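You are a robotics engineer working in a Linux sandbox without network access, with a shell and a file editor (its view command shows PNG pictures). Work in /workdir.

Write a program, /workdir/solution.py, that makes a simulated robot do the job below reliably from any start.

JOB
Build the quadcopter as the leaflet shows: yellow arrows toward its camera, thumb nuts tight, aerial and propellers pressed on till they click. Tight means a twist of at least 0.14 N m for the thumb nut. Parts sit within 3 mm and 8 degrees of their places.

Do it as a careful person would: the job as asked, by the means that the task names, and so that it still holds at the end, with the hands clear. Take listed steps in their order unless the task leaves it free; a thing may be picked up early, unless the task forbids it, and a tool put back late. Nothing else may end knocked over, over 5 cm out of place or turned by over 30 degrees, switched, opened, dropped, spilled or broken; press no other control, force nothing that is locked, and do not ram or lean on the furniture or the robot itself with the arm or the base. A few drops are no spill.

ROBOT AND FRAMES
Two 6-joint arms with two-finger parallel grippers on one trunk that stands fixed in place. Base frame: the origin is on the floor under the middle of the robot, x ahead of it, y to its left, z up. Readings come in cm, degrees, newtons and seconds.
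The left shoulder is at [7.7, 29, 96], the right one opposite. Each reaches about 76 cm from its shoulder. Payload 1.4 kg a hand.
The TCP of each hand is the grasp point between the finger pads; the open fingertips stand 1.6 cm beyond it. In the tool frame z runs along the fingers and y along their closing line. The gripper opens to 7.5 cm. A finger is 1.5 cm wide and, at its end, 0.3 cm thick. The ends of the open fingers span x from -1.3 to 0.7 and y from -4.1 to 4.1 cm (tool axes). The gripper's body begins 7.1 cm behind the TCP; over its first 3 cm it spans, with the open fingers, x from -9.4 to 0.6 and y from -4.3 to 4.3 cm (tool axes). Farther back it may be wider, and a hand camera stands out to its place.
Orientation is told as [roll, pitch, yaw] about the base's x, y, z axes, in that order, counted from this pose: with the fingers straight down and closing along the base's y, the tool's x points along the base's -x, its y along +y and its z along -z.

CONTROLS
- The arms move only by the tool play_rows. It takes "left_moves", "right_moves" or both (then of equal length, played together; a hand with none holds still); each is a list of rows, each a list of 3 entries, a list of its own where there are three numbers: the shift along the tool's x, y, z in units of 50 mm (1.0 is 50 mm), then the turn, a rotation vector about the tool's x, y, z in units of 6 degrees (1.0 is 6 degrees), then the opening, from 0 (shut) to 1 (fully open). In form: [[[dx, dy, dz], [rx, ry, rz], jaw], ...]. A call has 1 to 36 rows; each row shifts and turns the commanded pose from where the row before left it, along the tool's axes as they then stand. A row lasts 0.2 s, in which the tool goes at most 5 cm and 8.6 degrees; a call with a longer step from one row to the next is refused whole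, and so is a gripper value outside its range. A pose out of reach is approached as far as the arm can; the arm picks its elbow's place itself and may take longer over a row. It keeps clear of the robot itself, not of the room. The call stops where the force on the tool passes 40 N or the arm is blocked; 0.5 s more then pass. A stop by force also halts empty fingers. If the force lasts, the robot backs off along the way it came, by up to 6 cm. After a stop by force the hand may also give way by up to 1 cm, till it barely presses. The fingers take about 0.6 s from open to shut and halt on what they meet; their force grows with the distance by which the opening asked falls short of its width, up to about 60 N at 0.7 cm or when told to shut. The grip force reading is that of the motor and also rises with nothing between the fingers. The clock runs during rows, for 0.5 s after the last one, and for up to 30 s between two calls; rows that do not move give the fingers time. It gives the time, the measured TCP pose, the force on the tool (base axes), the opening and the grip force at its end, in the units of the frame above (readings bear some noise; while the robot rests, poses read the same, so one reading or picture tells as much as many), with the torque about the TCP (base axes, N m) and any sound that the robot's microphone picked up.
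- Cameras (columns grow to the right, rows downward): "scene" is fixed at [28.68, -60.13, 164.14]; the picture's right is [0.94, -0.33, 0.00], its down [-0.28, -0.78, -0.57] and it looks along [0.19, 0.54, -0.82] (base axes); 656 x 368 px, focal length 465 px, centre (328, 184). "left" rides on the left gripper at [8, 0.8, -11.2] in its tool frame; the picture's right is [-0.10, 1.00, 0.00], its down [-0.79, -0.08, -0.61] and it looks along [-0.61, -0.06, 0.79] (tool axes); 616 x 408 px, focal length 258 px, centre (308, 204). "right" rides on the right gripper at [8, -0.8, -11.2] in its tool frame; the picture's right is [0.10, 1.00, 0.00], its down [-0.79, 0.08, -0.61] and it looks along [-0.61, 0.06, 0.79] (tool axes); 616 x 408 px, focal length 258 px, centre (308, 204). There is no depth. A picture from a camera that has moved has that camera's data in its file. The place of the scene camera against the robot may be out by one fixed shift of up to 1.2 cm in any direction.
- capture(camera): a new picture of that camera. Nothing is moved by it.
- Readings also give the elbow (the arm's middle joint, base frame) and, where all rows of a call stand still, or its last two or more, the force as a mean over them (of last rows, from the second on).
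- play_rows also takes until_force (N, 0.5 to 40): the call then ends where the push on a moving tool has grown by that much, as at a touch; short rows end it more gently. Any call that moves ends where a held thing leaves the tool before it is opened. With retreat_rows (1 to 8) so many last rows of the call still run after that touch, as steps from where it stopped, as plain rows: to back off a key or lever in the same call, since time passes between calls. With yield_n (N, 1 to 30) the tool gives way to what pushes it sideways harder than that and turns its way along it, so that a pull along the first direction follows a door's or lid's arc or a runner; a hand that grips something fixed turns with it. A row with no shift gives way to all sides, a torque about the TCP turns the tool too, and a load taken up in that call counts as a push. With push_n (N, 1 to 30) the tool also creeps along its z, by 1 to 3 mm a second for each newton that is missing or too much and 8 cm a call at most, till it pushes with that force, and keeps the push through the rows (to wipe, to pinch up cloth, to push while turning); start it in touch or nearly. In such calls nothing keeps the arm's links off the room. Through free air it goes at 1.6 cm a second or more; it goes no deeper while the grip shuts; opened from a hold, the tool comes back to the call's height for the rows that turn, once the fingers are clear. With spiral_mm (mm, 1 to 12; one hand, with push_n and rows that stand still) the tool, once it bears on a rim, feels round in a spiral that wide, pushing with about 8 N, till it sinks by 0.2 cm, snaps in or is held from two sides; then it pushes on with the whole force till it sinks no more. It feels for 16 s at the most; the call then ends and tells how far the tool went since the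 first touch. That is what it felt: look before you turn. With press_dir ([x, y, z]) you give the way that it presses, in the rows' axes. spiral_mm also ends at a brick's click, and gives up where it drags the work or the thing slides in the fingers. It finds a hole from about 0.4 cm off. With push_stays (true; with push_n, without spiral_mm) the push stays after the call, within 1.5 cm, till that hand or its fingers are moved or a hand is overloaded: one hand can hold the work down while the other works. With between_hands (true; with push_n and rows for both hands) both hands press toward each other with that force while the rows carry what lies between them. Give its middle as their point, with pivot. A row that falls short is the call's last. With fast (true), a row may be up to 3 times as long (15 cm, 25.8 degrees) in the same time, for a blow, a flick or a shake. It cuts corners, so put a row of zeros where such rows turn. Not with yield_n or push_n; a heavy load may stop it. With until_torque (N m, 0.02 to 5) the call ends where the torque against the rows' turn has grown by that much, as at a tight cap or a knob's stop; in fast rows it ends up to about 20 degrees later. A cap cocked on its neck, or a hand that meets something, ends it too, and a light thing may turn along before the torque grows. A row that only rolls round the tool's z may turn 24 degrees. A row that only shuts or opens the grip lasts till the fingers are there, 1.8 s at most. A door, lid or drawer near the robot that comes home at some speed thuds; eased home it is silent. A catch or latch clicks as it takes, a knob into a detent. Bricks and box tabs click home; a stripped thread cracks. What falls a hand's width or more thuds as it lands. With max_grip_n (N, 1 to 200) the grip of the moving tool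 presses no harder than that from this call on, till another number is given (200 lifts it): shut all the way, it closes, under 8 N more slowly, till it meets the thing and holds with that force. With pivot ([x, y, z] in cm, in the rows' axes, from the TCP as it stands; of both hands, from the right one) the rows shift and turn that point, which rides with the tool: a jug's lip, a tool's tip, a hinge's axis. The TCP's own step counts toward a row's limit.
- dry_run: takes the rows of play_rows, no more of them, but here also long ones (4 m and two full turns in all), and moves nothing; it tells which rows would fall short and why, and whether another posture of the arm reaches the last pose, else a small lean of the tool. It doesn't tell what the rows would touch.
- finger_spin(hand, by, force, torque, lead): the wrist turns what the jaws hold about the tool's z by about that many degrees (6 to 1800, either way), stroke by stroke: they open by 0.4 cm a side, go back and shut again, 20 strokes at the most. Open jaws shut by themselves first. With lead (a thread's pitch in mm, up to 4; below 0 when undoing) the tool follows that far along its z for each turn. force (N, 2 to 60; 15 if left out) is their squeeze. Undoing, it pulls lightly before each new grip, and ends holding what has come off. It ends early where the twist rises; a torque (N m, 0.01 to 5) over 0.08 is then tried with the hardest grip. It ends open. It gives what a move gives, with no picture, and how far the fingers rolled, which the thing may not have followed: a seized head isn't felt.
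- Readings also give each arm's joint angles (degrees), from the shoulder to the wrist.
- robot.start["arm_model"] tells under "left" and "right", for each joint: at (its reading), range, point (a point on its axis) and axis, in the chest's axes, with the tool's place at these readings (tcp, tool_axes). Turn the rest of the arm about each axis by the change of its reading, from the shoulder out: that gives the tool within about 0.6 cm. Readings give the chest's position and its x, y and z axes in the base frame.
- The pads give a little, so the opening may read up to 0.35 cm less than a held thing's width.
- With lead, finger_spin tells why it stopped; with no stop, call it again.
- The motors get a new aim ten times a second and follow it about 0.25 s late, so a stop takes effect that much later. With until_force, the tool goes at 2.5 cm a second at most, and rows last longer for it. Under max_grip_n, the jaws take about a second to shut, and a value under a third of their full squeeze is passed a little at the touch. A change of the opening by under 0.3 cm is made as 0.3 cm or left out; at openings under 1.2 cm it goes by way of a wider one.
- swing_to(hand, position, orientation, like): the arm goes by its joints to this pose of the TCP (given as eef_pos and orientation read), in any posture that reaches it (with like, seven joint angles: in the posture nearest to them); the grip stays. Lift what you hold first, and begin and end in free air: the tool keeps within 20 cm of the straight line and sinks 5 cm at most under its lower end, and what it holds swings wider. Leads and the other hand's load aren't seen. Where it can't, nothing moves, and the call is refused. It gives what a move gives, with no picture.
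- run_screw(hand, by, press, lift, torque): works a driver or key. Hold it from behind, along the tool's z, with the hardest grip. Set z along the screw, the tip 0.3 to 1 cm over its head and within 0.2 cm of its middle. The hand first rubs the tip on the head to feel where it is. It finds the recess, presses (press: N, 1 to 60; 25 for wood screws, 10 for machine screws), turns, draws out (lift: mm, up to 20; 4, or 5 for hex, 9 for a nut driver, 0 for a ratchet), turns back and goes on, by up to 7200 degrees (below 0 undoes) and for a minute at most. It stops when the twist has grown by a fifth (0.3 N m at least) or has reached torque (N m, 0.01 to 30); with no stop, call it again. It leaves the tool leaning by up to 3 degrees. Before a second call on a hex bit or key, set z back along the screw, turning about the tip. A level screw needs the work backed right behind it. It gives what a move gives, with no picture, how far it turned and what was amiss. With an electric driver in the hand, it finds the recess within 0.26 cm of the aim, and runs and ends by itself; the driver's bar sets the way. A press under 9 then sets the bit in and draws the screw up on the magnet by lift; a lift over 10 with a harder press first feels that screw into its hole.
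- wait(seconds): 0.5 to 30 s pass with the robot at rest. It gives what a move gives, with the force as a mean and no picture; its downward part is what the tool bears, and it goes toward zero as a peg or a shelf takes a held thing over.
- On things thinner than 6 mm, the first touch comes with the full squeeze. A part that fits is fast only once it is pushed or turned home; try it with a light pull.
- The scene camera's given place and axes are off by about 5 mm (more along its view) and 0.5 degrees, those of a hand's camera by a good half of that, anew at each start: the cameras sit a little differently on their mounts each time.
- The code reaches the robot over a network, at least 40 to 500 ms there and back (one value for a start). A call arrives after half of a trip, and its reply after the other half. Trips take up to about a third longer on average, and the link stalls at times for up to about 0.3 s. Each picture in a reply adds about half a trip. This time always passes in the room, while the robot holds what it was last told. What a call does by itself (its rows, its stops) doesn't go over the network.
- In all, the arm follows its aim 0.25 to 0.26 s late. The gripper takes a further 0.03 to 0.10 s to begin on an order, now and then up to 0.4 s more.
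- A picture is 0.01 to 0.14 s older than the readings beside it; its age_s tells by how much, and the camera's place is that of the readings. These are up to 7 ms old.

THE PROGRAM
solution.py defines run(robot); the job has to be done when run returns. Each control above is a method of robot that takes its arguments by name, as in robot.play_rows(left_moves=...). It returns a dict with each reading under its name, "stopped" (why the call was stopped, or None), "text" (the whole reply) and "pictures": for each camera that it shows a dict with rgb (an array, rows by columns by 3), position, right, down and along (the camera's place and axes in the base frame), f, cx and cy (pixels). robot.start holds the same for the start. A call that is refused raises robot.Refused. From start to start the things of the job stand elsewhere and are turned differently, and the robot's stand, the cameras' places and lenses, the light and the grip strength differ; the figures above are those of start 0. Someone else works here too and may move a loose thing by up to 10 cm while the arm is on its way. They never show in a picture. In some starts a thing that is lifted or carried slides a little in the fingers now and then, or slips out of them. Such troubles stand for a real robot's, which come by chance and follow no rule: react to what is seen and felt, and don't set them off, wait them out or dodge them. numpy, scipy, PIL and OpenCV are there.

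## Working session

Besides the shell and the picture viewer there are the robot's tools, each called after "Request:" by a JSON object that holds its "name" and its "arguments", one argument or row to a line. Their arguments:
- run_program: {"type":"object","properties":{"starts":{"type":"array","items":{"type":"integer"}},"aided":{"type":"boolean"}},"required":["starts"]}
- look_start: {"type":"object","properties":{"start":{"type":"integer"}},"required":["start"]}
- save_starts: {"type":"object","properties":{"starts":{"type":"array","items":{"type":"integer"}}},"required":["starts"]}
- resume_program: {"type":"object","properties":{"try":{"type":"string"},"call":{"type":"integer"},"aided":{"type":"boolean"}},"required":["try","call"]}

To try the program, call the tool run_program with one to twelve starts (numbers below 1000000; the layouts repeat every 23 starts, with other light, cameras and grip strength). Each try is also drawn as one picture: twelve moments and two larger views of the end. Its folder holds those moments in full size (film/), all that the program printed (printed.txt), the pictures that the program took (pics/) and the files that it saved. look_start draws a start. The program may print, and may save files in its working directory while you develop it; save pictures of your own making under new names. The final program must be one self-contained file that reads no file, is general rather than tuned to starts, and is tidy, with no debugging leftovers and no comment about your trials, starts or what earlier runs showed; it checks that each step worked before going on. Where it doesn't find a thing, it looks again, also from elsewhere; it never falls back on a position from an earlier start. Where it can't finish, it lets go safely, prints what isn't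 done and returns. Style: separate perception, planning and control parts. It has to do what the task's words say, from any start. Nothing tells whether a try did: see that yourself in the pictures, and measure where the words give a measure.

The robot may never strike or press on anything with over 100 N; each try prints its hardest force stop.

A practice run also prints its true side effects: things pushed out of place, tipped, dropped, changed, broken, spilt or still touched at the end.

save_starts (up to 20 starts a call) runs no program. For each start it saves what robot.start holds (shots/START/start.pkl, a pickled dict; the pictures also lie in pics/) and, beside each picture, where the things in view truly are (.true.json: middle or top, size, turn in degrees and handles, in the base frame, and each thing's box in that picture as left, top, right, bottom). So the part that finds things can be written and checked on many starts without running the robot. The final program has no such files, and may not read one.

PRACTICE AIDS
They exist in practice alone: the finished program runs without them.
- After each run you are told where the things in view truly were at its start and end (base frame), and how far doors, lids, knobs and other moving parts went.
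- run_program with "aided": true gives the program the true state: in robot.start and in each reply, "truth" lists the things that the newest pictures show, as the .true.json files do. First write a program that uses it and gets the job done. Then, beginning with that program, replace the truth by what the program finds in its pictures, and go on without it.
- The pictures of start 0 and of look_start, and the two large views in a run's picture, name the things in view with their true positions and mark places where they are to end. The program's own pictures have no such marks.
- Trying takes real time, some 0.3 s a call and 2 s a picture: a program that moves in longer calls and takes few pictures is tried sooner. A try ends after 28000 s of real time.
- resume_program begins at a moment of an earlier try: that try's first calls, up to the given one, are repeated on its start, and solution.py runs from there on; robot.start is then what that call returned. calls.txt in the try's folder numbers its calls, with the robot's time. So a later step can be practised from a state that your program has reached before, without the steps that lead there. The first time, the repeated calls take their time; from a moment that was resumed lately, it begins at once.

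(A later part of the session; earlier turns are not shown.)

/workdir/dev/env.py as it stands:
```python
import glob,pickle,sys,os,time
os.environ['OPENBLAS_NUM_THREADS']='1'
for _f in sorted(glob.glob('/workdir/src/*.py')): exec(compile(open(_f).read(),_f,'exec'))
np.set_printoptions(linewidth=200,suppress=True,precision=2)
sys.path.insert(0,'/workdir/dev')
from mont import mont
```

Request:
{"name": "run_program", "arguments": {
  "starts": [0,2,3,4,5,9]
}}

```text
start 0: the program ran to its end; ended at 245 s after 140 calls; force stops 0; side effects: none; picture: runs/017_start0/film.png
truly, at the start (base frame, cm): motor arm middle [48.0, 33.5, 77.0], turned -91.0 degrees; motor arm middle [62.0, 37.3, 77.7], turned -90.0 degrees; motor arm middle [39.0, 37.4, 77.0], turned -64.0 degrees; motor arm middle [54.9, 39.8, 77.7], turned -78.0 degrees; power board middle [68.4, 5.5, 75.8], turned 100.0 degrees; spacer middle [36.3, 25.7, 76.1], turned 101.0 degrees; spacer middle [41.9, 6.9, 76.1], turned 84.0 degrees; spacer middle [43.7, 16.2, 76.1], turned 64.0 degrees; spacer middle [45.4, -0.4, 76.1], turned -176.0 degrees; controller deck middle [61.5, -9.7, 76.4], turned 146.0 degrees; thumb nut middle [37.4, 5.8, 75.6], turned 120.0 degrees; thumb nut middle [50.1, -5.2, 75.6], turned 96.0 degrees; thumb nut middle [51.5, -9.6, 75.6], turned -127.0 degrees; thumb nut middle [43.9, -35.8, 75.6], turned 36.0 degrees; satellite aerial middle [57.2, 23.5, 76.2], turned 139.0 degrees; propeller middle [37.7, -27.3, 75.8], turned -61.0 degrees
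truly, at the end (base frame, cm): motor arm middle [48.0, 33.5, 77.0], turned -91.0 degrees; motor arm middle [62.0, 37.3, 77.7], turned -90.0 degrees; motor arm middle [39.0, 37.4, 77.0], turned -64.0 degrees; motor arm middle [54.9, 39.8, 77.7], turned -78.0 degrees; power board middle [68.4, 5.5, 75.8], turned 100.0 degrees; spacer middle [36.3, 25.7, 76.1], turned 101.0 degrees; spacer middle [41.9, 6.9, 76.1], turned 84.0 degrees; spacer middle [43.7, 16.2, 76.1], turned 64.0 degrees; spacer middle [45.4, -0.4, 76.1], turned -176.0 degrees; controller deck middle [61.5, -9.7, 76.4], turned 146.0 degrees; thumb nut middle [37.4, 5.8, 75.6], turned 120.0 degrees; thumb nut middle [50.1, -5.2, 75.6], turned 96.0 degrees; thumb nut middle [51.5, -9.6, 75.6], turned -127.0 degrees; thumb nut middle [43.9, -35.8, 75.6], turned 36.0 degrees; satellite aerial middle [57.2, 23.5, 76.2], turned 140.0 degrees; propeller middle [40.6, -2.5, 76.0], turned 62.0 degrees

start 2: the program ran to its end; ended at 628 s after 348 calls; force stops 0; side effects: quad prop3 on the floor; picture: runs/017_start2/film.png
truly, at the start (base frame, cm): motor arm middle [49.8, 37.6, 77.7], turned -96.0 degrees; motor arm middle [65.3, 15.4, 77.0], turned -117.0 degrees; motor arm middle [41.0, 32.3, 77.7], turned -90.0 degrees; motor arm middle [56.3, 33.6, 77.7], turned -96.0 degrees; power board middle [66.4, -20.3, 76.3], turned 9.0 degrees; spacer middle [50.5, 22.8, 76.1], turned 156.0 degrees; spacer middle [56.6, 10.3, 76.1], turned -9.0 degrees; spacer middle [57.5, 15.7, 76.1], turned 38.0 degrees; spacer middle [44.4, 21.8, 76.1], turned -81.0 degrees; controller deck middle [66.0, -39.0, 77.2], turned -90.0 degrees; thumb nut middle [44.5, -9.6, 75.6], turned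 167.0 degrees; thumb nut middle [35.8, -27.4, 75.6], turned 77.0 degrees; thumb nut middle [46.6, -14.6, 75.6], turned -165.0 degrees; thumb nut middle [43.8, -5.7, 75.6], turned -48.0 degrees; satellite aerial middle [68.5, -1.5, 76.2], turned -12.0 degrees; propeller middle [45.0, -41.2, 75.8], turned -109.0 degrees
truly, at the end (base frame, cm): motor arm middle [49.8, 37.6, 77.7], turned -96.0 degrees; motor arm middle [65.3, 15.4, 77.0], turned -117.0 degrees; motor arm middle [41.0, 32.3, 77.7], turned -90.0 degrees; motor arm middle [56.3, 33.6, 77.7], turned -96.0 degrees; power board middle [66.4, -20.3, 76.3], turned 9.0 degrees; spacer middle [50.5, 22.8, 76.1], turned 156.0 degrees; spacer middle [56.6, 10.3, 76.1], turned -9.0 degrees; spacer middle [57.5, 15.7, 76.1], turned 38.0 degrees; spacer middle [44.4, 21.8, 76.1], turned -81.0 degrees; controller deck middle [66.0, -39.0, 77.2], turned -90.0 degrees; thumb nut middle [44.5, -9.6, 75.6], turned 167.0 degrees; thumb nut middle [35.8, -27.4, 75.6], turned 77.0 degrees; thumb nut middle [46.6, -14.6, 75.6], turned -165.0 degrees; thumb nut middle [43.8, -5.7, 75.6], turned -48.0 degrees; satellite aerial middle [68.5, -1.5, 76.2], turned -12.0 degrees; propeller middle [48.0, -42.6, 75.8], turned -101.0 degrees

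start 3: the program ran to its end; ended at 320 s after 169 calls; force stops 0; side effects: none; picture: runs/017_start3/film.png
truly, at the start (base frame, cm): motor arm middle [48.0, 27.3, 77.7], turned -90.0 degrees; motor arm middle [70.1, 6.5, 77.0], turned -60.0 degrees; motor arm middle [38.3, 30.9, 77.7], turned -104.0 degrees; motor arm middle [55.0, 27.3, 77.7], turned -90.0 degrees; power board middle [66.0, -31.5, 76.6], turned -90.0 degrees; spacer middle [36.4, 13.6, 76.1], turned -150.0 degrees; spacer middle [47.2, 2.7, 76.1], turned 82.0 degrees; spacer middle [42.9, -12.9, 76.1], turned 142.0 degrees; spacer middle [43.8, 16.2, 76.1], turned -76.0 degrees; controller deck middle [61.9, -19.2, 76.4], turned 156.0 degrees; thumb nut middle [38.0, -15.2, 75.6], turned -30.0 degrees; thumb nut middle [47.7, -16.0, 75.6], turned 44.0 degrees; thumb nut middle [44.3, -6.6, 75.6], turned -101.0 degrees; thumb nut middle [42.1, -26.6, 75.6], turned -54.0 degrees; satellite aerial middle [66.0, 18.3, 76.2], turned 160.0 degrees; propeller middle [37.6, -42.9, 75.8], turned -72.0 degrees
truly, at the end (base frame, cm): motor arm middle [48.0, 27.3, 77.7], turned -90.0 degrees; motor arm middle [70.1, 6.5, 77.0], turned -60.0 degrees; motor arm middle [38.3, 30.9, 77.7], turned -104.0 degrees; motor arm middle [55.0, 27.3, 77.7], turned -90.0 degrees; power board middle [66.0, -31.5, 76.6], turned -90.0 degrees; spacer middle [36.4, 13.6, 76.1], turned -150.0 degrees; spacer middle [47.2, 2.7, 76.1], turned 82.0 degrees; spacer middle [42.9, -12.9, 76.1], turned 142.0 degrees; spacer middle [43.8, 16.2, 76.1], turned -76.0 degrees; controller deck middle [61.9, -19.2, 76.4], turned 156.0 degrees; thumb nut middle [38.0, -15.2, 75.6], turned -30.0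 degrees; thumb nut middle [47.7, -16.0, 75.6], turned 44.0 degrees; thumb nut middle [44.3, -6.6, 75.6], turned -101.0 degrees; thumb nut middle [42.1, -26.6, 75.6], turned -54.0 degrees; satellite aerial middle [66.0, 18.3, 76.2], turned 160.0 degrees; propeller middle [41.6, -37.0, 76.0], turned -32.0 degrees

start 4: the program ran to its end; ended at 218 s after 125 calls; force stops 0; side effects: none; picture: runs/017_start4/film.png
truly, at the start (base frame, cm): motor arm middle [68.4, 31.0, 76.9], turned -173.0 degrees; motor arm middle [60.7, 5.5, 77.0], turned -109.0 degrees; motor arm middle [41.0, 27.3, 77.7], turned -90.0 degrees; motor arm middle [55.0, 27.3, 77.7], turned -90.0 degrees; power board middle [68.9, -23.6, 75.8], turned 80.0 degrees; spacer middle [43.0, -12.7, 76.1], turned -69.0 degrees; spacer middle [47.8, 26.8, 76.1], turned 40.0 degrees; spacer middle [42.8, 12.0, 76.1], turned -107.0 degrees; spacer middle [46.9, 10.4, 76.1], turned 68.0 degrees; controller deck middle [68.3, -36.7, 77.2], turned -58.0 degrees; thumb nut middle [38.7, -16.2, 75.6], turned 73.0 degrees; thumb nut middle [54.6, -34.3, 75.6], turned -98.0 degrees; thumb nut middle [43.8, -25.8, 75.6], turned -174.0 degrees; thumb nut middle [36.1, -22.3, 75.6], turned 0.0 degrees; satellite aerial middle [69.0, 18.0, 76.2], turned 177.0 degrees; propeller middle [36.4, -43.0, 75.8], turned 89.0 degrees
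truly, at the end (base frame, cm): motor arm middle [68.4, 31.0, 76.9], turned -173.0 degrees; motor arm middle [60.7, 5.5, 77.0], turned -109.0 degrees; motor arm middle [41.0, 27.3, 77.7], turned -90.0 degrees; motor arm middle [55.0, 27.3, 77.7], turned -90.0 degrees; power board middle [68.9, -23.6, 75.8], turned 80.0 degrees; spacer middle [43.0, -12.7, 76.1], turned -69.0 degrees; spacer middle [47.8, 26.8, 76.1], turned 40.0 degrees; spacer middle [42.8, 12.0, 76.1], turned -107.0 degrees; spacer middle [46.9, 10.4, 76.1], turned 68.0 degrees; controller deck middle [68.3, -36.7, 77.2], turned -58.0 degrees; thumb nut middle [38.7, -16.2, 75.6], turned 73.0 degrees; thumb nut middle [54.6, -34.3, 75.6], turned -98.0 degrees; thumb nut middle [43.8, -25.8, 75.6], turned -174.0 degrees; thumb nut middle [36.1, -22.3, 75.6], turned 0.0 degrees; satellite aerial middle [69.0, 18.0, 76.2], turned 177.0 degrees; propeller middle [41.3, -34.6, 76.0], turned 73.0 degrees

start 5: the program ran to its end; ended at 300 s after 166 calls; force stops 0; side effects: none; picture: runs/017_start5/film.png
truly, at the start (base frame, cm): motor arm middle [48.0, 37.3, 77.7], turned -90.0 degrees; motor arm middle [66.6, 26.6, 77.0], turned -34.0 degrees; motor arm middle [40.4, 27.6, 77.0], turned -85.0 degrees; motor arm middle [57.8, 41.2, 77.7], turned -68.0 degrees; power board middle [68.6, -7.1, 75.8], turned 69.0 degrees; spacer middle [54.9, 26.5, 76.1], turned 2.0 degrees; spacer middle [37.3, 5.8, 76.1], turned -88.0 degrees; spacer middle [58.0, -6.8, 76.1], turned 142.0 degrees; spacer middle [47.4, 12.0, 76.1], turned 108.0 degrees; controller deck middle [66.0, -34.0, 77.2], turned -90.0 degrees; thumb nut middle [44.0, -8.2, 75.6], turned -169.0 degrees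; thumb nut middle [39.5, -21.5, 76.2], turned -148.0 degrees; thumb nut middle [35.8, -10.6, 75.6], turned -44.0 degrees; thumb nut middle [39.2, -2.3, 75.6], turned -68.0 degrees; satellite aerial middle [71.5, 39.3, 76.2], turned 103.0 degrees; propeller middle [39.5, -34.0, 76.6], turned -90.0 degrees
truly, at the end (base frame, cm): motor arm middle [48.0, 37.3, 77.7], turned -90.0 degrees; motor arm middle [66.6, 26.6, 77.0], turned -34.0 degrees; motor arm middle [40.4, 27.6, 77.0], turned -85.0 degrees; motor arm middle [57.8, 41.2, 77.7], turned -68.0 degrees; power board middle [68.6, -7.1, 75.8], turned 69.0 degrees; spacer middle [37.3, 5.8, 76.1], turned -88.0 degrees; spacer middle [58.0, -6.8, 76.1], turned 142.0 degrees; spacer middle [47.4, 12.0, 76.1], turned 108.0 degrees; controller deck middle [66.0, -34.0, 77.2], turned -90.0 degrees; thumb nut middle [44.0, -8.2, 75.6], turned -169.0 degrees; thumb nut middle [39.5, -21.5, 76.2], turned -148.0 degrees; satellite aerial middle [71.5, 39.3, 76.2], turned 103.0 degrees; propeller middle [39.5, -34.0, 76.6], turned -90.0 degrees; propeller middle [40.8, -14.8, 76.0], turned 112.0 degrees; propeller middle [43.4, 0.6, 76.0], turned 89.0 degrees; propeller middle [51.8, -30.6, 76.0], turned 5.0 degrees

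start 9: the program ran to its end; ended at 271 s after 171 calls; force stops 0; side effects: none; picture: runs/017_start9/film.png
truly, at the start (base frame, cm): motor arm middle [45.5, 42.6, 76.7], turned -89.0 degrees; motor arm middle [70.8, 31.4, 77.0], turned 80.0 degrees; motor arm middle [41.0, 37.3, 77.7], turned -90.0 degrees; motor arm middle [55.0, 37.3, 77.7], turned -90.0 degrees; power board middle [75.4, -32.4, 75.6], turned -129.0 degrees; spacer middle [38.8, 10.9, 76.1], turned 125.0 degrees; spacer middle [56.7, 12.9, 76.1], turned -60.0 degrees; spacer middle [42.1, 14.0, 76.1], turned 90.0 degrees; spacer middle [43.3, 0.1, 76.1], turned 116.0 degrees; controller deck middle [58.9, -11.1, 76.4], turned -10.0 degrees; thumb nut middle [47.5, -17.5, 75.6], turned 114.0 degrees; thumb nut middle [48.1, -5.3, 75.6], turned -19.0 degrees; thumb nut middle [35.8, -17.9, 75.6], turned 71.0 degrees; thumb nut middle [41.4, -9.8, 75.6], turned -138.0 degrees; satellite aerial middle [63.1, 33.8, 76.2], turned -50.0 degrees; propeller middle [36.9, -31.5, 75.8], turned 110.0 degrees
truly, at the end (base frame, cm): motor arm middle [45.5, 42.6, 76.7], turned -89.0 degrees; motor arm middle [70.8, 31.4, 77.0], turned 80.0 degrees; motor arm middle [41.0, 37.3, 77.7], turned -90.0 degrees; motor arm middle [55.0, 37.3, 77.7], turned -90.0 degrees; power board middle [75.4, -32.4, 75.6], turned -129.0 degrees; spacer middle [38.8, 10.9, 76.1], turned 125.0 degrees; spacer middle [56.7, 12.9, 76.1], turned -60.0 degrees; spacer middle [42.1, 14.0, 76.1], turned 90.0 degrees; spacer middle [43.3, 0.1, 76.1], turned 116.0 degrees; controller deck middle [58.9, -11.1, 76.4], turned -10.0 degrees; thumb nut middle [47.5, -17.5, 75.6], turned 114.0 degrees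; thumb nut middle [48.1, -5.3, 75.6], turned -19.0 degrees; thumb nut middle [35.8, -17.9, 75.6], turned 71.0 degrees; thumb nut middle [41.4, -9.8, 75.6], turned -138.0 degrees; satellite aerial middle [63.1, 33.8, 76.2], turned -50.0 degrees; propeller middle [44.6, -4.3, 76.0], turned -148.0 degrees
```

```bash
cd /workdir; grep -h "SWING\|after" runs/017_start0/trace.txt | cut -c1-330 | head -8; for s in 0 3 4 5 9 2; do echo "== $s"; grep -v " glide \| travel \|SWING\|after\|^[a-z]" runs/017_start$s/trace.txt | cut -c1-175 | head -$([ $s = 2 ] && echo 75 || echo 42); done
```

```text
  78.3 #38 SWING rest dt 0.9 cmd-read [ 0. 1.7 1.6 0.1 -0.4 0.5] moved [ 0.2 -0.3 -0.3 0. 0. 0. ] clock: 78.3
  81.7 #40 after [-0.1 0.8 -0.5 -0.1 0.3 0. ] [-0.16 0.31 -0.56 0.52 0.03 -0.01]
  84.4 #43 SWING shifted dt 0.9 cmd-read [ 29.5 -14.9 9.7 -2. -0.4 5.8] moved [-0.5 -0.4 -0.9 0. 0.2 0.1] clock: 84.4
  88.4 #45 after [-0.8 -0.3 0.7 0.2 -0.4 -0. ] [-0.02 -0.18 0.45 -0.31 0.03 0. ]
== 0
  45.1 #36 BEGUN [('green propeller', np.float64(-0.04)), ('green propeller', np.float64(-0.06)), ('white propeller', np.float64(-0.06)), ('white propeller', np.float64(-0.04)
  88.4 #45 grip [-0. -0. -1.] tilt at leaving 90 rest 90
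  88.4 #45 MOVE green propeller right (49.2,-28.2,77.1) L-10 b79 -> (54.4,-28.8,77.0) L-10 b-113 spot cost 17.0
  93.1 #47 refit green propeller 0.48 [-0.9 1. -1.2 -2.3 1.4 0.4]
 101.3 #54 taken True w 1.98/2.00 [0.1 0. 1. 0.2 4.4 0.2]
 116.1 #63 refit green propeller 0.53 [ 0.8 -1. -1.2 3. -2.5 -0.1]
 116.1 #63 grip [-1. 0. 0.] tilt at leaving 0 rest 0
 116.1 #63 MOVE white propeller right (35.5,-27.8,76.8) L53 b30 -> (38.4,-1.8,77.5) L-40 b152 spot cost 9.5
 123.5 #65 refit white propeller 0.18 [-2.7 -1.4 0.7 0.3 -0.4 -0.1]
 132.8 #73 taken True w 1.40/1.57 [ 0.5 -0.3 -1.4 0.1 -0.8 0.3]
 147.6 #82 refit white propeller 0.44 [0.7 1.6 3.8 0.3 0.1 0.1]
 147.6 #82 grip [-1. 0. 0.] tilt at leaving 10 rest 0
 147.6 #82 MOVE green propeller right (53.2,-28.3,76.8) L41 b-23 -> (44.1,-28.1,77.7) L-40 b-113 spot cost 10.5
 158.0 #85 refit green propeller 0.43 [-0.1 -0.6 2.3 -4. 0.3 0.2]
 167.5 #93 taken True w 1.44/1.57 [-1.4 -0.3 1.8 -2. 1.4 2.8]
 179.5 #101 refit green propeller 0.46 [-0.8 0.9 1.5 -1.9 0.1 0.3]
 179.5 #101 grip [-1. 0. 0.] tilt at leaving 10 rest 0
 179.5 #101 MOVE white propeller right (55.1,-36.1,77.0) L42 b-12 -> (50.5,-26.9,77.9) L-40 b-101 spot cost 11.9
 186.2 #103 refit white propeller 0.17 [-2.9 0.6 0.8 -1.2 -1.4 -1.1]
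 197.0 #112 taken True w 1.40/1.57 [-0.1 -1. -3. 2.2 0.3 -0.1]
 210.7 #121 refit white propeller 0.49 [ 0.8 0.9 3.5 1.5 -1.6 -0. ]
 210.7 #121 grip [-1. 0. 0.] tilt at leaving 10 rest 0
 210.7 #121 MOVE green propeller right (46.2,-18.9,76.9) L44 b96 -> (39.9,-13.8,77.9) L-40 b121 spot cost 10.3
 218.6 #123 refit green propeller 0.48 [-0.6 1.2 0.1 -1. 0.2 0.7]
 228.2 #131 taken True w 1.44/1.57 [-0.7 -0.8 -1.8 1.2 -0.4 -0.1]
 239.2 #139 refit green propeller 0.51 [ 2.2 3. 1.9 -0.4 0.8 0.5]
 245.0 #140 END [('white propeller', np.float64(1.0)), ('green propeller', np.float64(1.0)), ('white propeller', np.float64(1.0)), ('green propeller', np.float64(1.0))]
== 3
  53.7 #36 BEGUN [('green propeller', np.float64(1.0)), ('green propeller', np.float64(-0.04)), ('white propeller', np.float64(0.49)), ('white propeller', np.float64(-0.05))]
  98.7 #45 grip [-0. -0. -1.] tilt at leaving 90 rest 90
  98.7 #45 MOVE green propeller right (48.5,-29.5,77.1) L0 b87 -> (38.9,-9.1,77.0) L-0 b-75 spot cost 18.2
 104.5 #47 refit green propeller 0.48 [-0.4 1.4 -0.9 -0.7 -0.5 0.1]
 113.9 #54 taken True w 2.01/2.00 [ 0.4 0.1 -1.9 -1.4 3.6 -0.2]
 129.6 #63 refit green propeller 0.53 [ 1.9 -2. -0.4 2.2 -2.3 0.1]
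 129.6 #63 grip [-1. 0. 0.] tilt at leaving 0 rest 0
 129.6 #63 MOVE white propeller right (35.5,-43.2,76.5) L63 b18 -> (40.1,-37.2,77.9) L-30 b40 spot cost 9.8
 137.4 #65 refit white propeller 0.09 [ -8.6 -0.9 14.5 23.6 -82.2 3. ]
 137.4 #65 LOST white propeller [ 37.39 -42.44 76.31]
 137.4 #65 SEARCH [ 37.39 -42.44 76.31]
 143.5 #66 !! left hand out of reach, approached as far as the arm can: row 22 (row 22: the arm would meet the robot's body; short by 0.6 cm and 1.0 degrees)
 143.5 #66 !! REGAIN left [11.1 6.6 20. 0. 0.6 1.7]
 144.7 #67 !! stopped in row 1 (left hand): the force on the tool changed by as much as was asked; the commanded pose now lies on the row's line, as far along as the tool got
 149.9 #70 !! left hand out of reach, approached as far as the arm can: row 16 (row 16: the arm would meet the robot's body; short by 0.4 cm and 6.0 degrees)
 149.9 #70 !! REGAIN left [-15.4 31.6 -25.2 22.6 -27.3 -33.8]
 151.2 #71 !! left hand out of reach, approached as far as the arm can: row 1 (row 1: the arm would meet the robot's body; short by 1.0 cm and 0.0 degrees)
 152.3 #72 !! left hand out of reach, approached as far as the arm can: row 1 (row 1: the arm would meet the robot's body; short by 1.0 cm and 0.0 degrees)
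 153.3 #73 !! left hand out of reach, approached as far as the arm can: row 1 (row 1: the arm would meet the robot's body; short by 1.0 cm and 0.0 degrees)
 153.3 #73 !! REGAIN left [ -5.2 31.6 -44.7 22.6 -27.4 -33.8]
 154.4 #74 !! left hand out of reach, approached as far as the arm can: row 1 (row 1: the arm would meet the robot's body; short by 1.0 cm and 0.0 degrees)
 155.5 #75 !! left hand out of reach, approached as far as the arm can: row 1 (row 1: the arm would meet the robot's body; short by 1.0 cm and 0.0 degrees)
 156.6 #76 !! left hand out of reach, approached as far as the arm can: row 1 (row 1: the arm would meet the robot's body; short by 1.1 cm and 0.0 degrees)
 156.6 #76 !! REGAIN right [-39.2 20.2 20.5 -0.1 -4.1 44.2]
 157.8 #77 !! stopped in row 1 (right hand): the force on the tool changed by as much as was asked; the commanded pose now lies on the row's line, as far along as the tool got
 161.7 #78 !! REGAIN left [ 20.6 28. -52.5 22.6 -27.5 -34. ]
 162.7 #79 !! stopped in row 1 (left hand): the force on the tool changed by as much as was asked; the commanded pose now lies on the row's line, as far along as the tool got
 166.6 #82 !! left hand out of reach, approached as far as the arm can: row 10 (row 10: the arm would meet the other arm; short by 0.5 cm and 4.0 degrees)
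 166.6 #82 !! REGAIN left [ 35.4 -4.8 -32.6 -16.8 20.6 22.4]
 167.8 #83 !! stopped in row 1 (left hand): the force on the tool changed by as much as was asked; the commanded pose now lies on the row's line, as far along as the tool got
 167.8 #85 refit thumb nut 0.20 [-0.6 2. 0.5 -0.6 0.8 0.2]
 167.8 #85 SEARCHED [ 37.39 -42.44 76. ] gone [] found [('white propeller', array([ 37.28, -42.61, 75.9 ]), np.float64(-0.07), 0.28)] missing []
 167.8 #85 taken False w 7.50/1.57 
 167.8 #85 grip [-1. 0. 0.] tilt at leaving 0 rest 0
 167.8 #85 MOVE white propeller right (35.8,-43.1,76.8) L54 b18 -> (41.8,-35.8,77.5) L-40 b58 spot cost 9.5
 177.5 #87 refit white propeller 0.13 [-2.6 -0.4 0.4 0.6 0. -0.7]
 188.6 #95 taken True w 1.38/1.57 [ 0.9 0.1 -2. -0.2 1.2 0.4]
 204.1 #104 refit white propeller 0.51 [-0.1 -1. 2.2 -0.3 1.8 -0.2]
 204.1 #104 grip [-1. 0. 0.] tilt at leaving 0 rest 0
 204.1 #104 MOVE green propeller left (37.6,-9.8,76.8) L-43 b-165 -> (38.1,2.7,77.6) L50 b-40 spot cost 10.1
 212.4 #106 refit green propeller 0.42 [-0.9 3.1 -0.6 0.9 -0.4 0.7]
 226.1 #116 taken True w 1.44/1.57 [-2. 0.1 3.4 -0.3 -0.2 -0.6]
== 4
  46.2 #36 BEGUN [('green propeller', np.float64(-0.03)), ('green propeller', np.float64(-0.53)), ('white propeller', np.float64(1.0)), ('white propeller', np.float64(-0.06))]
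  92.3 #45 grip [-1. 0. 0.] tilt at leaving 20 rest 0
  92.3 #45 MOVE green propeller right (52.4,-20.3,77.2) L32 b114 -> (40.8,-8.1,77.9) L-40 b121 spot cost 10.8
  98.3 #47 refit green propeller 0.49 [-2.1 2.8 1. 1.4 1.8 1.7]
 110.1 #57 taken True w 1.48/1.57 [-1.2 -0.4 -2.6 0.1 3.6 0.3]
 110.1 #57 ADAPTED [-1.2 -0.4 -2.6 0.1 3.6 0.3] spot (37.9,-6.5,77.4) L-56 b160
 123.2 #65 refit green propeller 0.44 [ 1.3 1.5 1.3 -0.7 0.2 0.4]
 123.2 #65 grip [-1. 0. 0.] tilt at leaving 20 rest 0
 123.2 #65 MOVE white propeller right (38.0,-42.4,77.3) L-23 b-1 -> (41.2,-33.6,77.8) L50 b-18 spot cost 11.4
 131.8 #67 refit white propeller 0.33 [-0.7 -1. 0.6 0.3 -0.4 0.1]
 143.7 #77 taken True w 1.39/1.57 [ 0.5 -0.2 1.3 0.3 0.6 1. ]
 155.2 #85 refit white propeller 0.38 [ 0.8 -1.5 0.1 -0.1 -4.5 4.8]
 155.2 #85 grip [ 0. -0.3 -1. ] tilt at leaving 90 rest 90
 155.2 #85 MOVE green propeller right (54.7,-45.4,77.5) L14 b-101 -> (50.3,-34.8,77.3) L20 b-64 spot cost 22.7
 160.5 #87 refit green propeller 0.48 [-0.3 -3.8 -1.1 4.8 0.2 2.2]
 169.7 #95 taken True w 0.10/0.20 [-0.9 -0. -0.3 -0.8 4.8 -1. ]
 181.3 #104 refit green propeller 0.47 [ 2.3 -1.1 0.9 4.4 0.4 -0.3]
 181.3 #104 grip [-1. 0. 0.] tilt at leaving 10 rest 0
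 181.3 #104 MOVE green propeller right (47.6,-34.1,77.0) L42 b26 -> (39.8,-23.6,77.7) L-40 b130 spot cost 9.7
 187.9 #106 refit green propeller 0.39 [ 0.5 2.8 0.1 -2.1 -3.8 2.1]
 199.0 #115 taken True w 1.45/1.57 [ 0.3 -0.3 -0.5 -2.3 5.6 3.4]
 212.7 #124 refit green propeller 0.40 [1.9 1.4 1.5 0.7 0.7 0.2]
 218.0 #125 END [('white propeller', np.float64(1.0)), ('green propeller', np.float64(1.0)), ('white propeller', np.float64(1.0)), ('green propeller', np.float64(1.0))]
== 5
  50.1 #36 SEARCH
 131.7 #72 SEARCHED gone [] found [] missing [('aerial', 1)]
 163.6 #84 refit orange motor arm 0.20 [-1.5 0.6 1.1 -2.9 0.6 -2.8]
 163.6 #84 refit thumb nut 0.21 [-2. -1.6 0.1 2.7 -0.9 1.3]
 163.6 #84 SEARCHED [55.09 1.29 78.17] gone [] found [] missing [('aerial', 1)]
 163.6 #84 BEGUN [('green propeller', np.float64(-0.07)), ('green propeller', np.float64(-0.08)), ('white propeller', np.float64(1.0)), ('white propeller', np.float64(-0.03))]
 182.3 #93 grip [0. 0. 1.] tilt at leaving 90 rest 90
 182.3 #93 MOVE green propeller right (55.7,-32.0,77.0) L11 b-94 -> (49.7,-26.3,77.0) L10 b101 spot cost 18.1
 188.1 #95 refit green propeller 0.52 [-0.5 -0.5 -0.8 0.7 -1. 1.5]
 196.8 #102 taken True w 2.05/2.00 [-3.4 1.2 -2.8 3.4 0.6 -0.7]
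 196.8 #102 ADAPTED [-3.4 1.2 -2.8 3.4 0.6 -0.7] spot (48.4,-25.1,77.0) L11 b-17
 208.1 #110 refit green propeller 0.53 [ 0.2 -1. -0.8 -0.9 2.6 1.1]
 208.1 #110 grip [-1. 0. 0.] tilt at leaving 20 rest 0
 208.1 #110 MOVE white propeller right (48.7,-31.3,77.3) L-17 b43 -> (43.8,-0.1,77.6) L55 b-2 spot cost 11.9
 213.3 #112 refit white propeller 0.40 [-0.2 -0. -0.5 -0.3 0.6 0.2]
 224.8 #121 taken True w 1.45/1.57 [ 1.9 -0.3 -1. 0.3 0.8 1.2]
 237.1 #129 refit white propeller 0.33 [ 0.1 0.8 0.8 1.2 -2.9 3.3]
 237.1 #129 grip [-1. 0. 0.] tilt at leaving 10 rest 0
 237.1 #129 MOVE green propeller right (46.5,-15.4,76.9) L44 b94 -> (52.4,-30.7,77.7) L-40 b94 spot cost 10.0
 244.6 #131 refit green propeller 0.43 [-0. -1.1 0.2 -1. -1.1 1.2]
 254.7 #139 taken True w 1.43/1.57 [-2.3 -0.2 -0.5 -0.2 -0.6 -0.6]
 268.0 #147 refit green propeller 0.54 [ 1.3 -1. 1.3 -1.3 0.2 -0. ]
 268.0 #147 grip [ 1. -0. 0.] tilt at leaving 20 rest 0
 268.0 #147 MOVE green propeller right (49.4,-24.2,77.2) L-17 b74 -> (41.5,-15.5,77.6) L55 b22 spot cost 11.5
 272.8 #149 refit green propeller 0.50 [-2.7 2.3 -0.7 -1.2 -0.2 0.2]
 283.2 #157 taken True w 1.43/1.57 [ 1.8 -0.3 0.2 0.2 0.4 0.3]
 295.9 #165 refit green propeller 0.44 [-3.5 -1.9 -1.1 -0.7 0.2 -1.4]
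 299.5 #166 END [('white propeller', np.float64(1.0)), ('white propeller', np.float64(1.0)), ('green propeller', np.float64(1.0)), ('green propeller', np.float64(1.0))]
== 9
  40.9 #36 SEARCH
 109.7 #72 refit orange motor arm 0.25 [-0.7 -0.2 0.2 0.3 -0.3 0. ]
 109.7 #72 SEARCHED gone [] found [] missing [('power board', 1)]
 139.3 #84 SEARCHED [54.94 2.1 78.18] gone [] found [] missing [('power board', 1)]
 139.3 #84 BEGUN [('green propeller', np.float64(-0.03)), ('green propeller', np.float64(-0.04)), ('white propeller', np.float64(1.0)), ('white propeller', np.float64(0.01))]
 155.3 #93 grip [-1. 0. 0.] tilt at leaving 0 rest 0
 155.3 #93 MOVE green propeller right (56.8,-28.8,76.8) L52 b-3 -> (44.6,-12.8,77.7) L-40 b125 spot cost 9.3
 159.2 #95 refit green propeller 0.43 [-1.8 -1.1 0.3 -0.2 0.4 1.1]
 167.5 #103 taken True w 1.45/1.57 [ 0.5 -0.2 -1. 0.1 -2. 0.1]
 181.2 #112 refit green propeller 0.54 [ 1.2 -0.8 1.7 -1.9 0.1 -0.4]
 181.2 #112 grip [-1. 0. 0.] tilt at leaving 10 rest 0
 181.2 #112 MOVE white propeller right (39.0,-31.1,77.3) L-24 b20 -> (38.7,-4.4,77.6) L55 b-21 spot cost 11.0
 186.8 #114 refit white propeller 0.40 [-1.4 -0.7 0.3 1.9 1.8 0.2]
 194.7 #122 taken True w 1.41/1.57 [ 0.3 -0.4 0.8 0.2 1. -0. ]
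 199.6 #124 IN HAND [ -5.1 0.8 2.3 -0.9 -22.4 2.2] 0.23
 199.6 #124 ADAPTED [ -4.9 0.9 2.4 -0.6 -21.8 2. ] spot (45.6,-4.7,77.5) L42 b126
 213.7 #132 refit white propeller 0.35 [ 2.7 -2. 0.5 0.5 2.8 1.8]
 213.7 #132 grip [ 1. -0. 0.] tilt at leaving 90 rest 90
 213.7 #132 MOVE green propeller right (50.2,-33.6,77.0) L-2 b-4 -> (54.0,-24.8,76.9) L0 b-90 spot cost 18.7
 220.2 #134 refit green propeller 0.48 [ 0.1 -1.9 -0.1 2.6 1.4 0.8]
 229.8 #143 taken True w 1.45/1.57 [ 1. 0.3 -0.1 -1. 0.9 0.3]
 239.7 #151 refit green propeller 0.58 [-1.4 -1.5 0.8 4.3 -2.7 -0.4]
 239.7 #151 grip [ 1. -0. 0.] tilt at leaving 10 rest 0
 239.7 #151 MOVE green propeller right (53.9,-25.8,77.0) L-34 b-91 -> (54.9,-29.6,77.7) L50 b79 spot cost 9.9
 243.3 #153 refit green propeller 0.57 [-0.5 0.6 -1. -0.9 4.8 -0.6]
 251.8 #161 taken True w 1.45/1.57 [-0.1 -0.1 3. 0.2 -1.1 -0.4]
 266.9 #170 refit green propeller 0.53 [-0.7 -2.6 -0.3 1.2 -1.4 0.9]
 270.6 #171 END [('white propeller', np.float64(1.0)), ('green propeller', np.float64(1.0)), ('white propeller', np.float64(1.0)), ('green propeller', np.float64(1.0))]
== 2
  48.1 #36 BEGUN [('green propeller', np.float64(1.0)), ('green propeller', np.float64(0.09)), ('white propeller', np.float64(-0.1)), ('white propeller', np.float64(-0.12))]
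  95.1 #45 grip [-1. 0. 0.] tilt at leaving 10 rest 0
  95.1 #45 MOVE green propeller right (40.0,-36.6,77.4) L-20 b-9 -> (42.1,-35.7,77.6) L55 b-13 spot cost 12.1
  98.9 #47 refit green propeller 0.28 [-0.6 0.5 -1. 0.1 0.4 0.2]
 111.3 #57 refit green propeller 0.27 [-4.7 4.7 -0.6 -1.1 -0.8 17.1]
 111.3 #57 taken False w 2.59/1.57 
 111.3 #57 grip [-1. 0. 0.] tilt at leaving 10 rest 0
 111.3 #57 MOVE white propeller right (43.2,-40.5,76.9) L46 b-6 -> (38.4,-3.7,78.1) L-40 b163 spot cost 14.2
 117.2 #59 refit white propeller 0.13 [-2.4 -0.3 0.5 0. 0.1 -0.7]
 128.7 #68 refit white propeller 0.13 [16.4 -3.2 0.4 0.6 -0.8 -2.7]
 128.7 #68 taken False w 2.59/1.57 
 128.7 #68 grip [0. 0. 1.] tilt at leaving 90 rest 90
 128.7 #68 MOVE white propeller right (51.3,-19.3,77.1) L10 b-9 -> (40.3,-17.5,77.0) L10 b84 spot cost 17.8
 133.8 #70 refit white propeller 0.42 [ 0.3 -1.1 -0.7 4.3 3.5 -0.6]
 143.2 #78 taken True w 2.02/2.00 [ 2. 0.1 -3.1 4.4 -0.2 -1.6]
 155.9 #87 refit white propeller 0.41 [ 1.7 4.1 1.5 -1.5 -2.8 -0.1]
 155.9 #87 grip [ 1. -0. 0.] tilt at leaving 10 rest 0
 155.9 #87 MOVE green propeller right (39.5,-35.4,77.1) L-20 b8 -> (40.7,-32.7,77.6) L55 b3 spot cost 11.1
 161.4 #89 refit green propeller 0.30 [ 0.5 0.1 -1.1 -0.7 -2.2 0. ]
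 170.8 #96 !! heard: thud
 173.7 #98 LOST green propeller [ 38.5 -35.58 75.51]
 173.7 #98 SEARCH [ 38.5 -35.58 75.51]
 192.5 #107 refit orange motor arm 0.20 [ 4.9 -0.5 -4.8 8.9 87. -5.2]
 192.5 #107 refit thumb nut 0.22 [-1.5 -0.1 0.8 0.8 -2.9 8.6]
 192.5 #107 refit spacer 0.24 [ 3.3 0.1 0.3 1.7 1.8 14.6]
 192.5 #107 refit white propeller 0.14 [ 1.3 -0.5 -0.8 0.8 2.7 0.2]
 192.5 #107 SEARCHED [ 38.5 -35.58 76. ] gone [] found [] missing [('green propeller', 1)]
 245.6 #143 refit orange motor arm 0.13 [-8.6 2.7 9. 6.8 21.3 3.7]
 245.6 #143 refit orange motor arm 0.24 [ 0.6 -0.4 -0.6 0.4 1.2 -0.1]
 245.6 #143 SEARCHED gone [] found [] missing [('green propeller', 1)]
 270.2 #155 refit orange motor arm 0.17 [-3.6 3.4 1.2 0.6 0.1 0.1]
 270.2 #155 refit thumb nut 0.21 [ 1.1 -0.4 1.5 -0.2 -1.9 4.7]
 270.2 #155 SEARCHED [53.56 -2.45 78.18] gone [] found [] missing [('green propeller', 1)]
 270.2 #155 taken False w 7.49/1.57 
 270.2 #155 grip [ 1. -0. 0.] tilt at leaving 10 rest 0
 270.2 #155 MOVE white propeller right (45.1,-40.3,76.9) L46 b-34 -> (38.0,-6.1,78.1) L-40 b151 spot cost 12.8
 279.8 #157 refit white propeller 0.14 [-2.7 -1.1 -0. -0.5 -2. -0.7]
 291.2 #165 LOST white propeller [ 46.5 -41.3 75.85]
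 291.2 #165 SEARCH [ 46.5 -41.3 75.85]
 316.7 #175 refit controller deck 0.12 [ 0.9 0.5 -1.8 0. -0.3 0.1]
 316.7 #175 SEARCHED [ 46.5 -41.3 76. ] gone ['controller deck'] found [('white propeller', array([ 61.48, -24.55, 79.97]), np.float64(0.22), 0.22)] missing [('controller deck
 371.6 #211 refit orange motor arm 0.16 [ 0.3 -1.9 6.1 3.2 36.2 0.8]
 371.6 #211 refit orange motor arm 0.22 [ 3.2 -3.5 -0.7 -1. -1.6 0.4]
 371.6 #211 refit thumb nut 0.24 [ 2.3 -0.3 0.8 -0.8 -4.5 -11.1]
 371.6 #211 refit white propeller 0.03 [ 2.8 -6. 0.3 -2.7 -0.4 -4.1]
 371.6 #211 SEARCHED gone ['white propeller'] found [('controller deck', array([ 66.05, -38.33, 77.29]), np.float64(1.0), 0.24), ('white propeller', array([ 48.1 , -42.13, 75.
 407.1 #224 refit orange motor arm 0.22 [-2.3 2.8 1.1 0.3 1. -0.3]
 407.1 #224 refit aerial 0.25 [ 0.2 0.1 0.6 2.2 -1.6 1.2]
 407.1 #224 SEARCHED [53.56 -2.45 78.18] gone [] found [] missing [('green propeller', 1)]
 407.1 #224 taken False w 7.49/1.57 
 407.1 #224 grip [-1. 0. 0.] tilt at leaving 0 rest 0
 407.1 #224 MOVE white propeller right (46.5,-41.8,76.7) L55 b-10 -> (38.9,-3.2,77.5) L-40 b146 spot cost 11.5
 415.7 #226 refit white propeller 0.12 [-2.8 -0.7 0.5 0.2 -0.1 -0.4]
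 415.7 #226 LOST white propeller [ 47.82 -42.19 75.89]
 415.7 #226 SEARCH [ 47.82 -42.19 75.89]
 433.0 #235 refit thumb nut 0.22 [-1.7 1.3 1.6 1.8 1.7 2.7]
 433.0 #235 refit white propeller 0.19 [-1.7 0.9 0.3 -0.7 3.1 -1.2]
 433.0 #235 refit controller deck 0.16 [-0.2 1.7 0.1 0.2 -0.1 0.2]
 433.0 #235 SEARCHED [ 47.82 -42.19 76. ] gone [] found [('white propeller', array([ 64.52, -25.32, 79.73]), np.float64(0.98), 0.17)] missing [('green propeller', 1)]
 485.9 #271 refit orange motor arm 0.20 [ 0.1 0.1 0.5 -0.3 2.7 -0.6]
 485.9 #271 refit orange motor arm 0.22 [ 2.3 -1.7 -0.1 0.3 -0.1 0.1]
 485.9 #271 refit white propeller 0.03 [ 2. -2.4 2.1 1.9 5.8 4.9]
 485.9 #271 SEARCHED gone ['white propeller'] found [('white propeller', array([ 48.06, -42.15, 75.91]), np.float64(-0.1), 0.29)] missing [('green propeller', 1)]
 513.2 #283 refit orange motor arm 0.21 [-0.4 -0.5 -1.6 -0.8 0.6 -1.1]
 513.2 #283 SEARCHED [53.56 -2.45 78.18] gone [] found [] missing [('green propeller', 1)]
 513.2 #283 taken False w 7.49/1.57 
 513.2 #283 grip [-1. 0. 0.] tilt at leaving 0 rest 0
 513.2 #283 MOVE white propeller right (38.5,-16.7,76.5) L64 b-6 -> (39.5,-1.7,77.9) L-30 b132 spot cost 9.8
 520.8 #285 refit white propeller 0.08 [ -9.4 -0.4 13. -9.4 -84.6 -0.4]
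 520.8 #285 LOST white propeller [ 40.51 -17.03 76.23]
 520.8 #285 SEARCH [ 40.51 -17.03 76.23]
 534.5 #292 !! left hand out of reach, approached as far as the arm can: row 5 (row 5: the arm would meet the robot's body; short by 0.6 cm and 4.0 degrees)
 534.5 #292 !! REGAIN left [100.3 -43.9 -11.1 -62. 28.2 81.4]
 535.5 #293 !! stopped in row 1 (left hand): the force on the tool changed by as much as was asked; the commanded pose now lies on the row's line, as far along as the tool got
 535.5 #293 !! REGAIN right [ 69.3 -129.9 15.5 29. 7.4 -44.1]
```

```bash
cd /workdir; awk '{c=substr($2,2)+0} (c>=46 && c<=68) || (c>=88 && c<=98)' runs/017_start2/trace.txt | cut -c1-150; python3 dev/show.py 017_2 47:0,0,1,9 49:0,0,1,9 57:0,0,1,9 59:0,0,1,9 89:0,0,1,9 91:0,0,1,9
```

```text
  98.9 #46 travel right True [ 1.4 -0.9 3.1 0.1 -0.5 0.1] other (44.1,39.9,96.0) L15 b-0
  98.9 #47 refit green propeller 0.28 [-0.6 0.5 -1. 0.1 0.4 0.2]
 100.9 #48 glide [ -1.8 1.4 -18.3 -0.1 1. 0.1] miss [-0.9 0.7 -1.7 -0.1 0.1 0. ] F [-6.9 0.6 1. ] 
 102.6 #50 glide [ 7.2 -1.6 -2.3 0.4 0.6 -0.1] miss [-0.9 0. -0.2 -0.1 0. -0.1] F [-7.7 1.4 1.6] 
 104.2 #51 glide [ -4.1 0.8 -12.8 0.1 -0. 0.1] miss [ 0. 0.8 -0.1 0.1 0.3 -0.1] F [0. 0.1 0.1] 
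 105.3 #52 glide [-5.9 0.1 -0.9 -0.1 -0.3 0.1] miss [ 2.5 0.9 1.5 -0.1 -0.9 0. ] F [ 6.7 -0.4 -2.3] 
 106.5 #53 glide [-2.5 -0.9 -1.5 0.1 0.9 -0. ] miss [ 1.1 -0.3 0.5 0.2 -0.2 -0. ] F [-2.9 0.4 3.2] 
 111.3 #56 glide [ 0. 0. 30. -0. -0. -0.] miss [-0.8 0.8 0.4 0.1 0.6 -0. ] F [-0.8 -0.4 0.3] 
 111.3 #57 refit green propeller 0.27 [-4.7 4.7 -0.6 -1.1 -0.8 17.1]
 111.3 #57 taken False w 2.59/1.57 
 111.3 #57 grip [-1. 0. 0.] tilt at leaving 10 rest 0
 111.3 #57 MOVE white propeller right (43.2,-40.5,76.9) L46 b-6 -> (38.4,-3.7,78.1) L-40 b163 spot cost 14.2
 117.2 #58 travel right True [ 1.6 0.9 2.5 0.2 -0.1 0. ] other (44.1,39.9,96.0) L15 b-0
 117.2 #59 refit white propeller 0.13 [-2.4 -0.3 0.5 0. 0.1 -0.7]
 119.3 #60 glide [ -3.9 -0.8 -15.9 -0.1 0.2 -0.7] miss [-0.6 -1.3 -0.2 -0. -0. 0. ] F [ 1.1 -0.1 0.1] 
 120.8 #62 glide [-5.1 2.3 -2. 0.5 -0.1 0.7] miss [ 0.4 -0.1 1.3 -0.2 -0. -0.2] F [ 0.4 0.4 -0.7] 
 122.6 #63 glide [ 9.6 -0.9 -14.3 0.2 0. 0.2] miss [-2.5 0.4 -3. -0.1 0.2 -0. ] F [-1.1 -0.4 0.8] 
 123.9 #64 glide [ 8.2 -2.3 2. 0.1 -0.2 0. ] miss [ 0.5 -0.1 -0. 0.1 -0. -0. ] F [-1.5 0.3 -0.8] 
 128.7 #67 glide [ 0. 0. 30. 0. -0. -0.] miss [ 1.2 -0.7 3.5 -0.2 -0.4 -0. ] F [ 0.5 -1. -2.4] 
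 128.7 #68 refit white propeller 0.13 [16.4 -3.2 0.4 0.6 -0.8 -2.7]
 128.7 #68 taken False w 2.59/1.57 
 128.7 #68 grip [0. 0. 1.] tilt at leaving 90 rest 90
 128.7 #68 MOVE white propeller right (51.3,-19.3,77.1) L10 b-9 -> (40.3,-17.5,77.0) L10 b84 spot cost 17.8
 161.4 #88 travel right True [ 0.6 1.5 3.8 -0.1 -0.4 0.2] other (44.1,39.9,96.0) L15 b-0
 161.4 #89 refit green propeller 0.30 [ 0.5 0.1 -1.1 -0.7 -2.2 0. ]
 163.2 #90 glide [ -1.2 -1. -18.2 -0.6 -1.8 -0.1] miss [ 1.3 0.2 1.9 0.2 -0.2 0.2] F [ 7. -0.3 -1.2] 
 165.0 #92 glide [ 5.2 0.8 -3.8 -0.5 0.5 -0.2] miss [-1.9 -0.5 -1.7 0.1 0. -0.2] F [-1.8 -0.1 -0.5] 
 166.6 #93 glide [ -2.5 -0.7 -11.3 -0.1 -0. 0.2] miss [ 0.2 -1. -0.4 0.1 0.2 -0.2] F [ 0.2 -0.3 0.6] 
 167.8 #94 glide [-6.1 0.1 -0.6 -0.1 -0.2 0.2] miss [ 2. 0.6 0.1 -0.2 -0.2 0.2] F [ 3. -0.8 -0.4] 
 169.0 #95 glide [-2. -0.6 -0.1 0.2 0.2 -0.2] miss [-0.5 0.5 -0.1 -0.1 -0.1 0.1] F [ 1.9 -0.1 -0.2] 
 170.8 #96 !! heard: thud
 173.7 #98 glide [ 0. 0. 30. 0. 0. -0.] miss [ 0. 0.2 -0.2 0.1 0. -0. ] F [ 0.4 -1.2 -0.9] 
 173.7 #98 LOST green propeller [ 38.5 -35.58 75.51]
 173.7 #98 SEARCH [ 38.5 -35.58 75.51]
```

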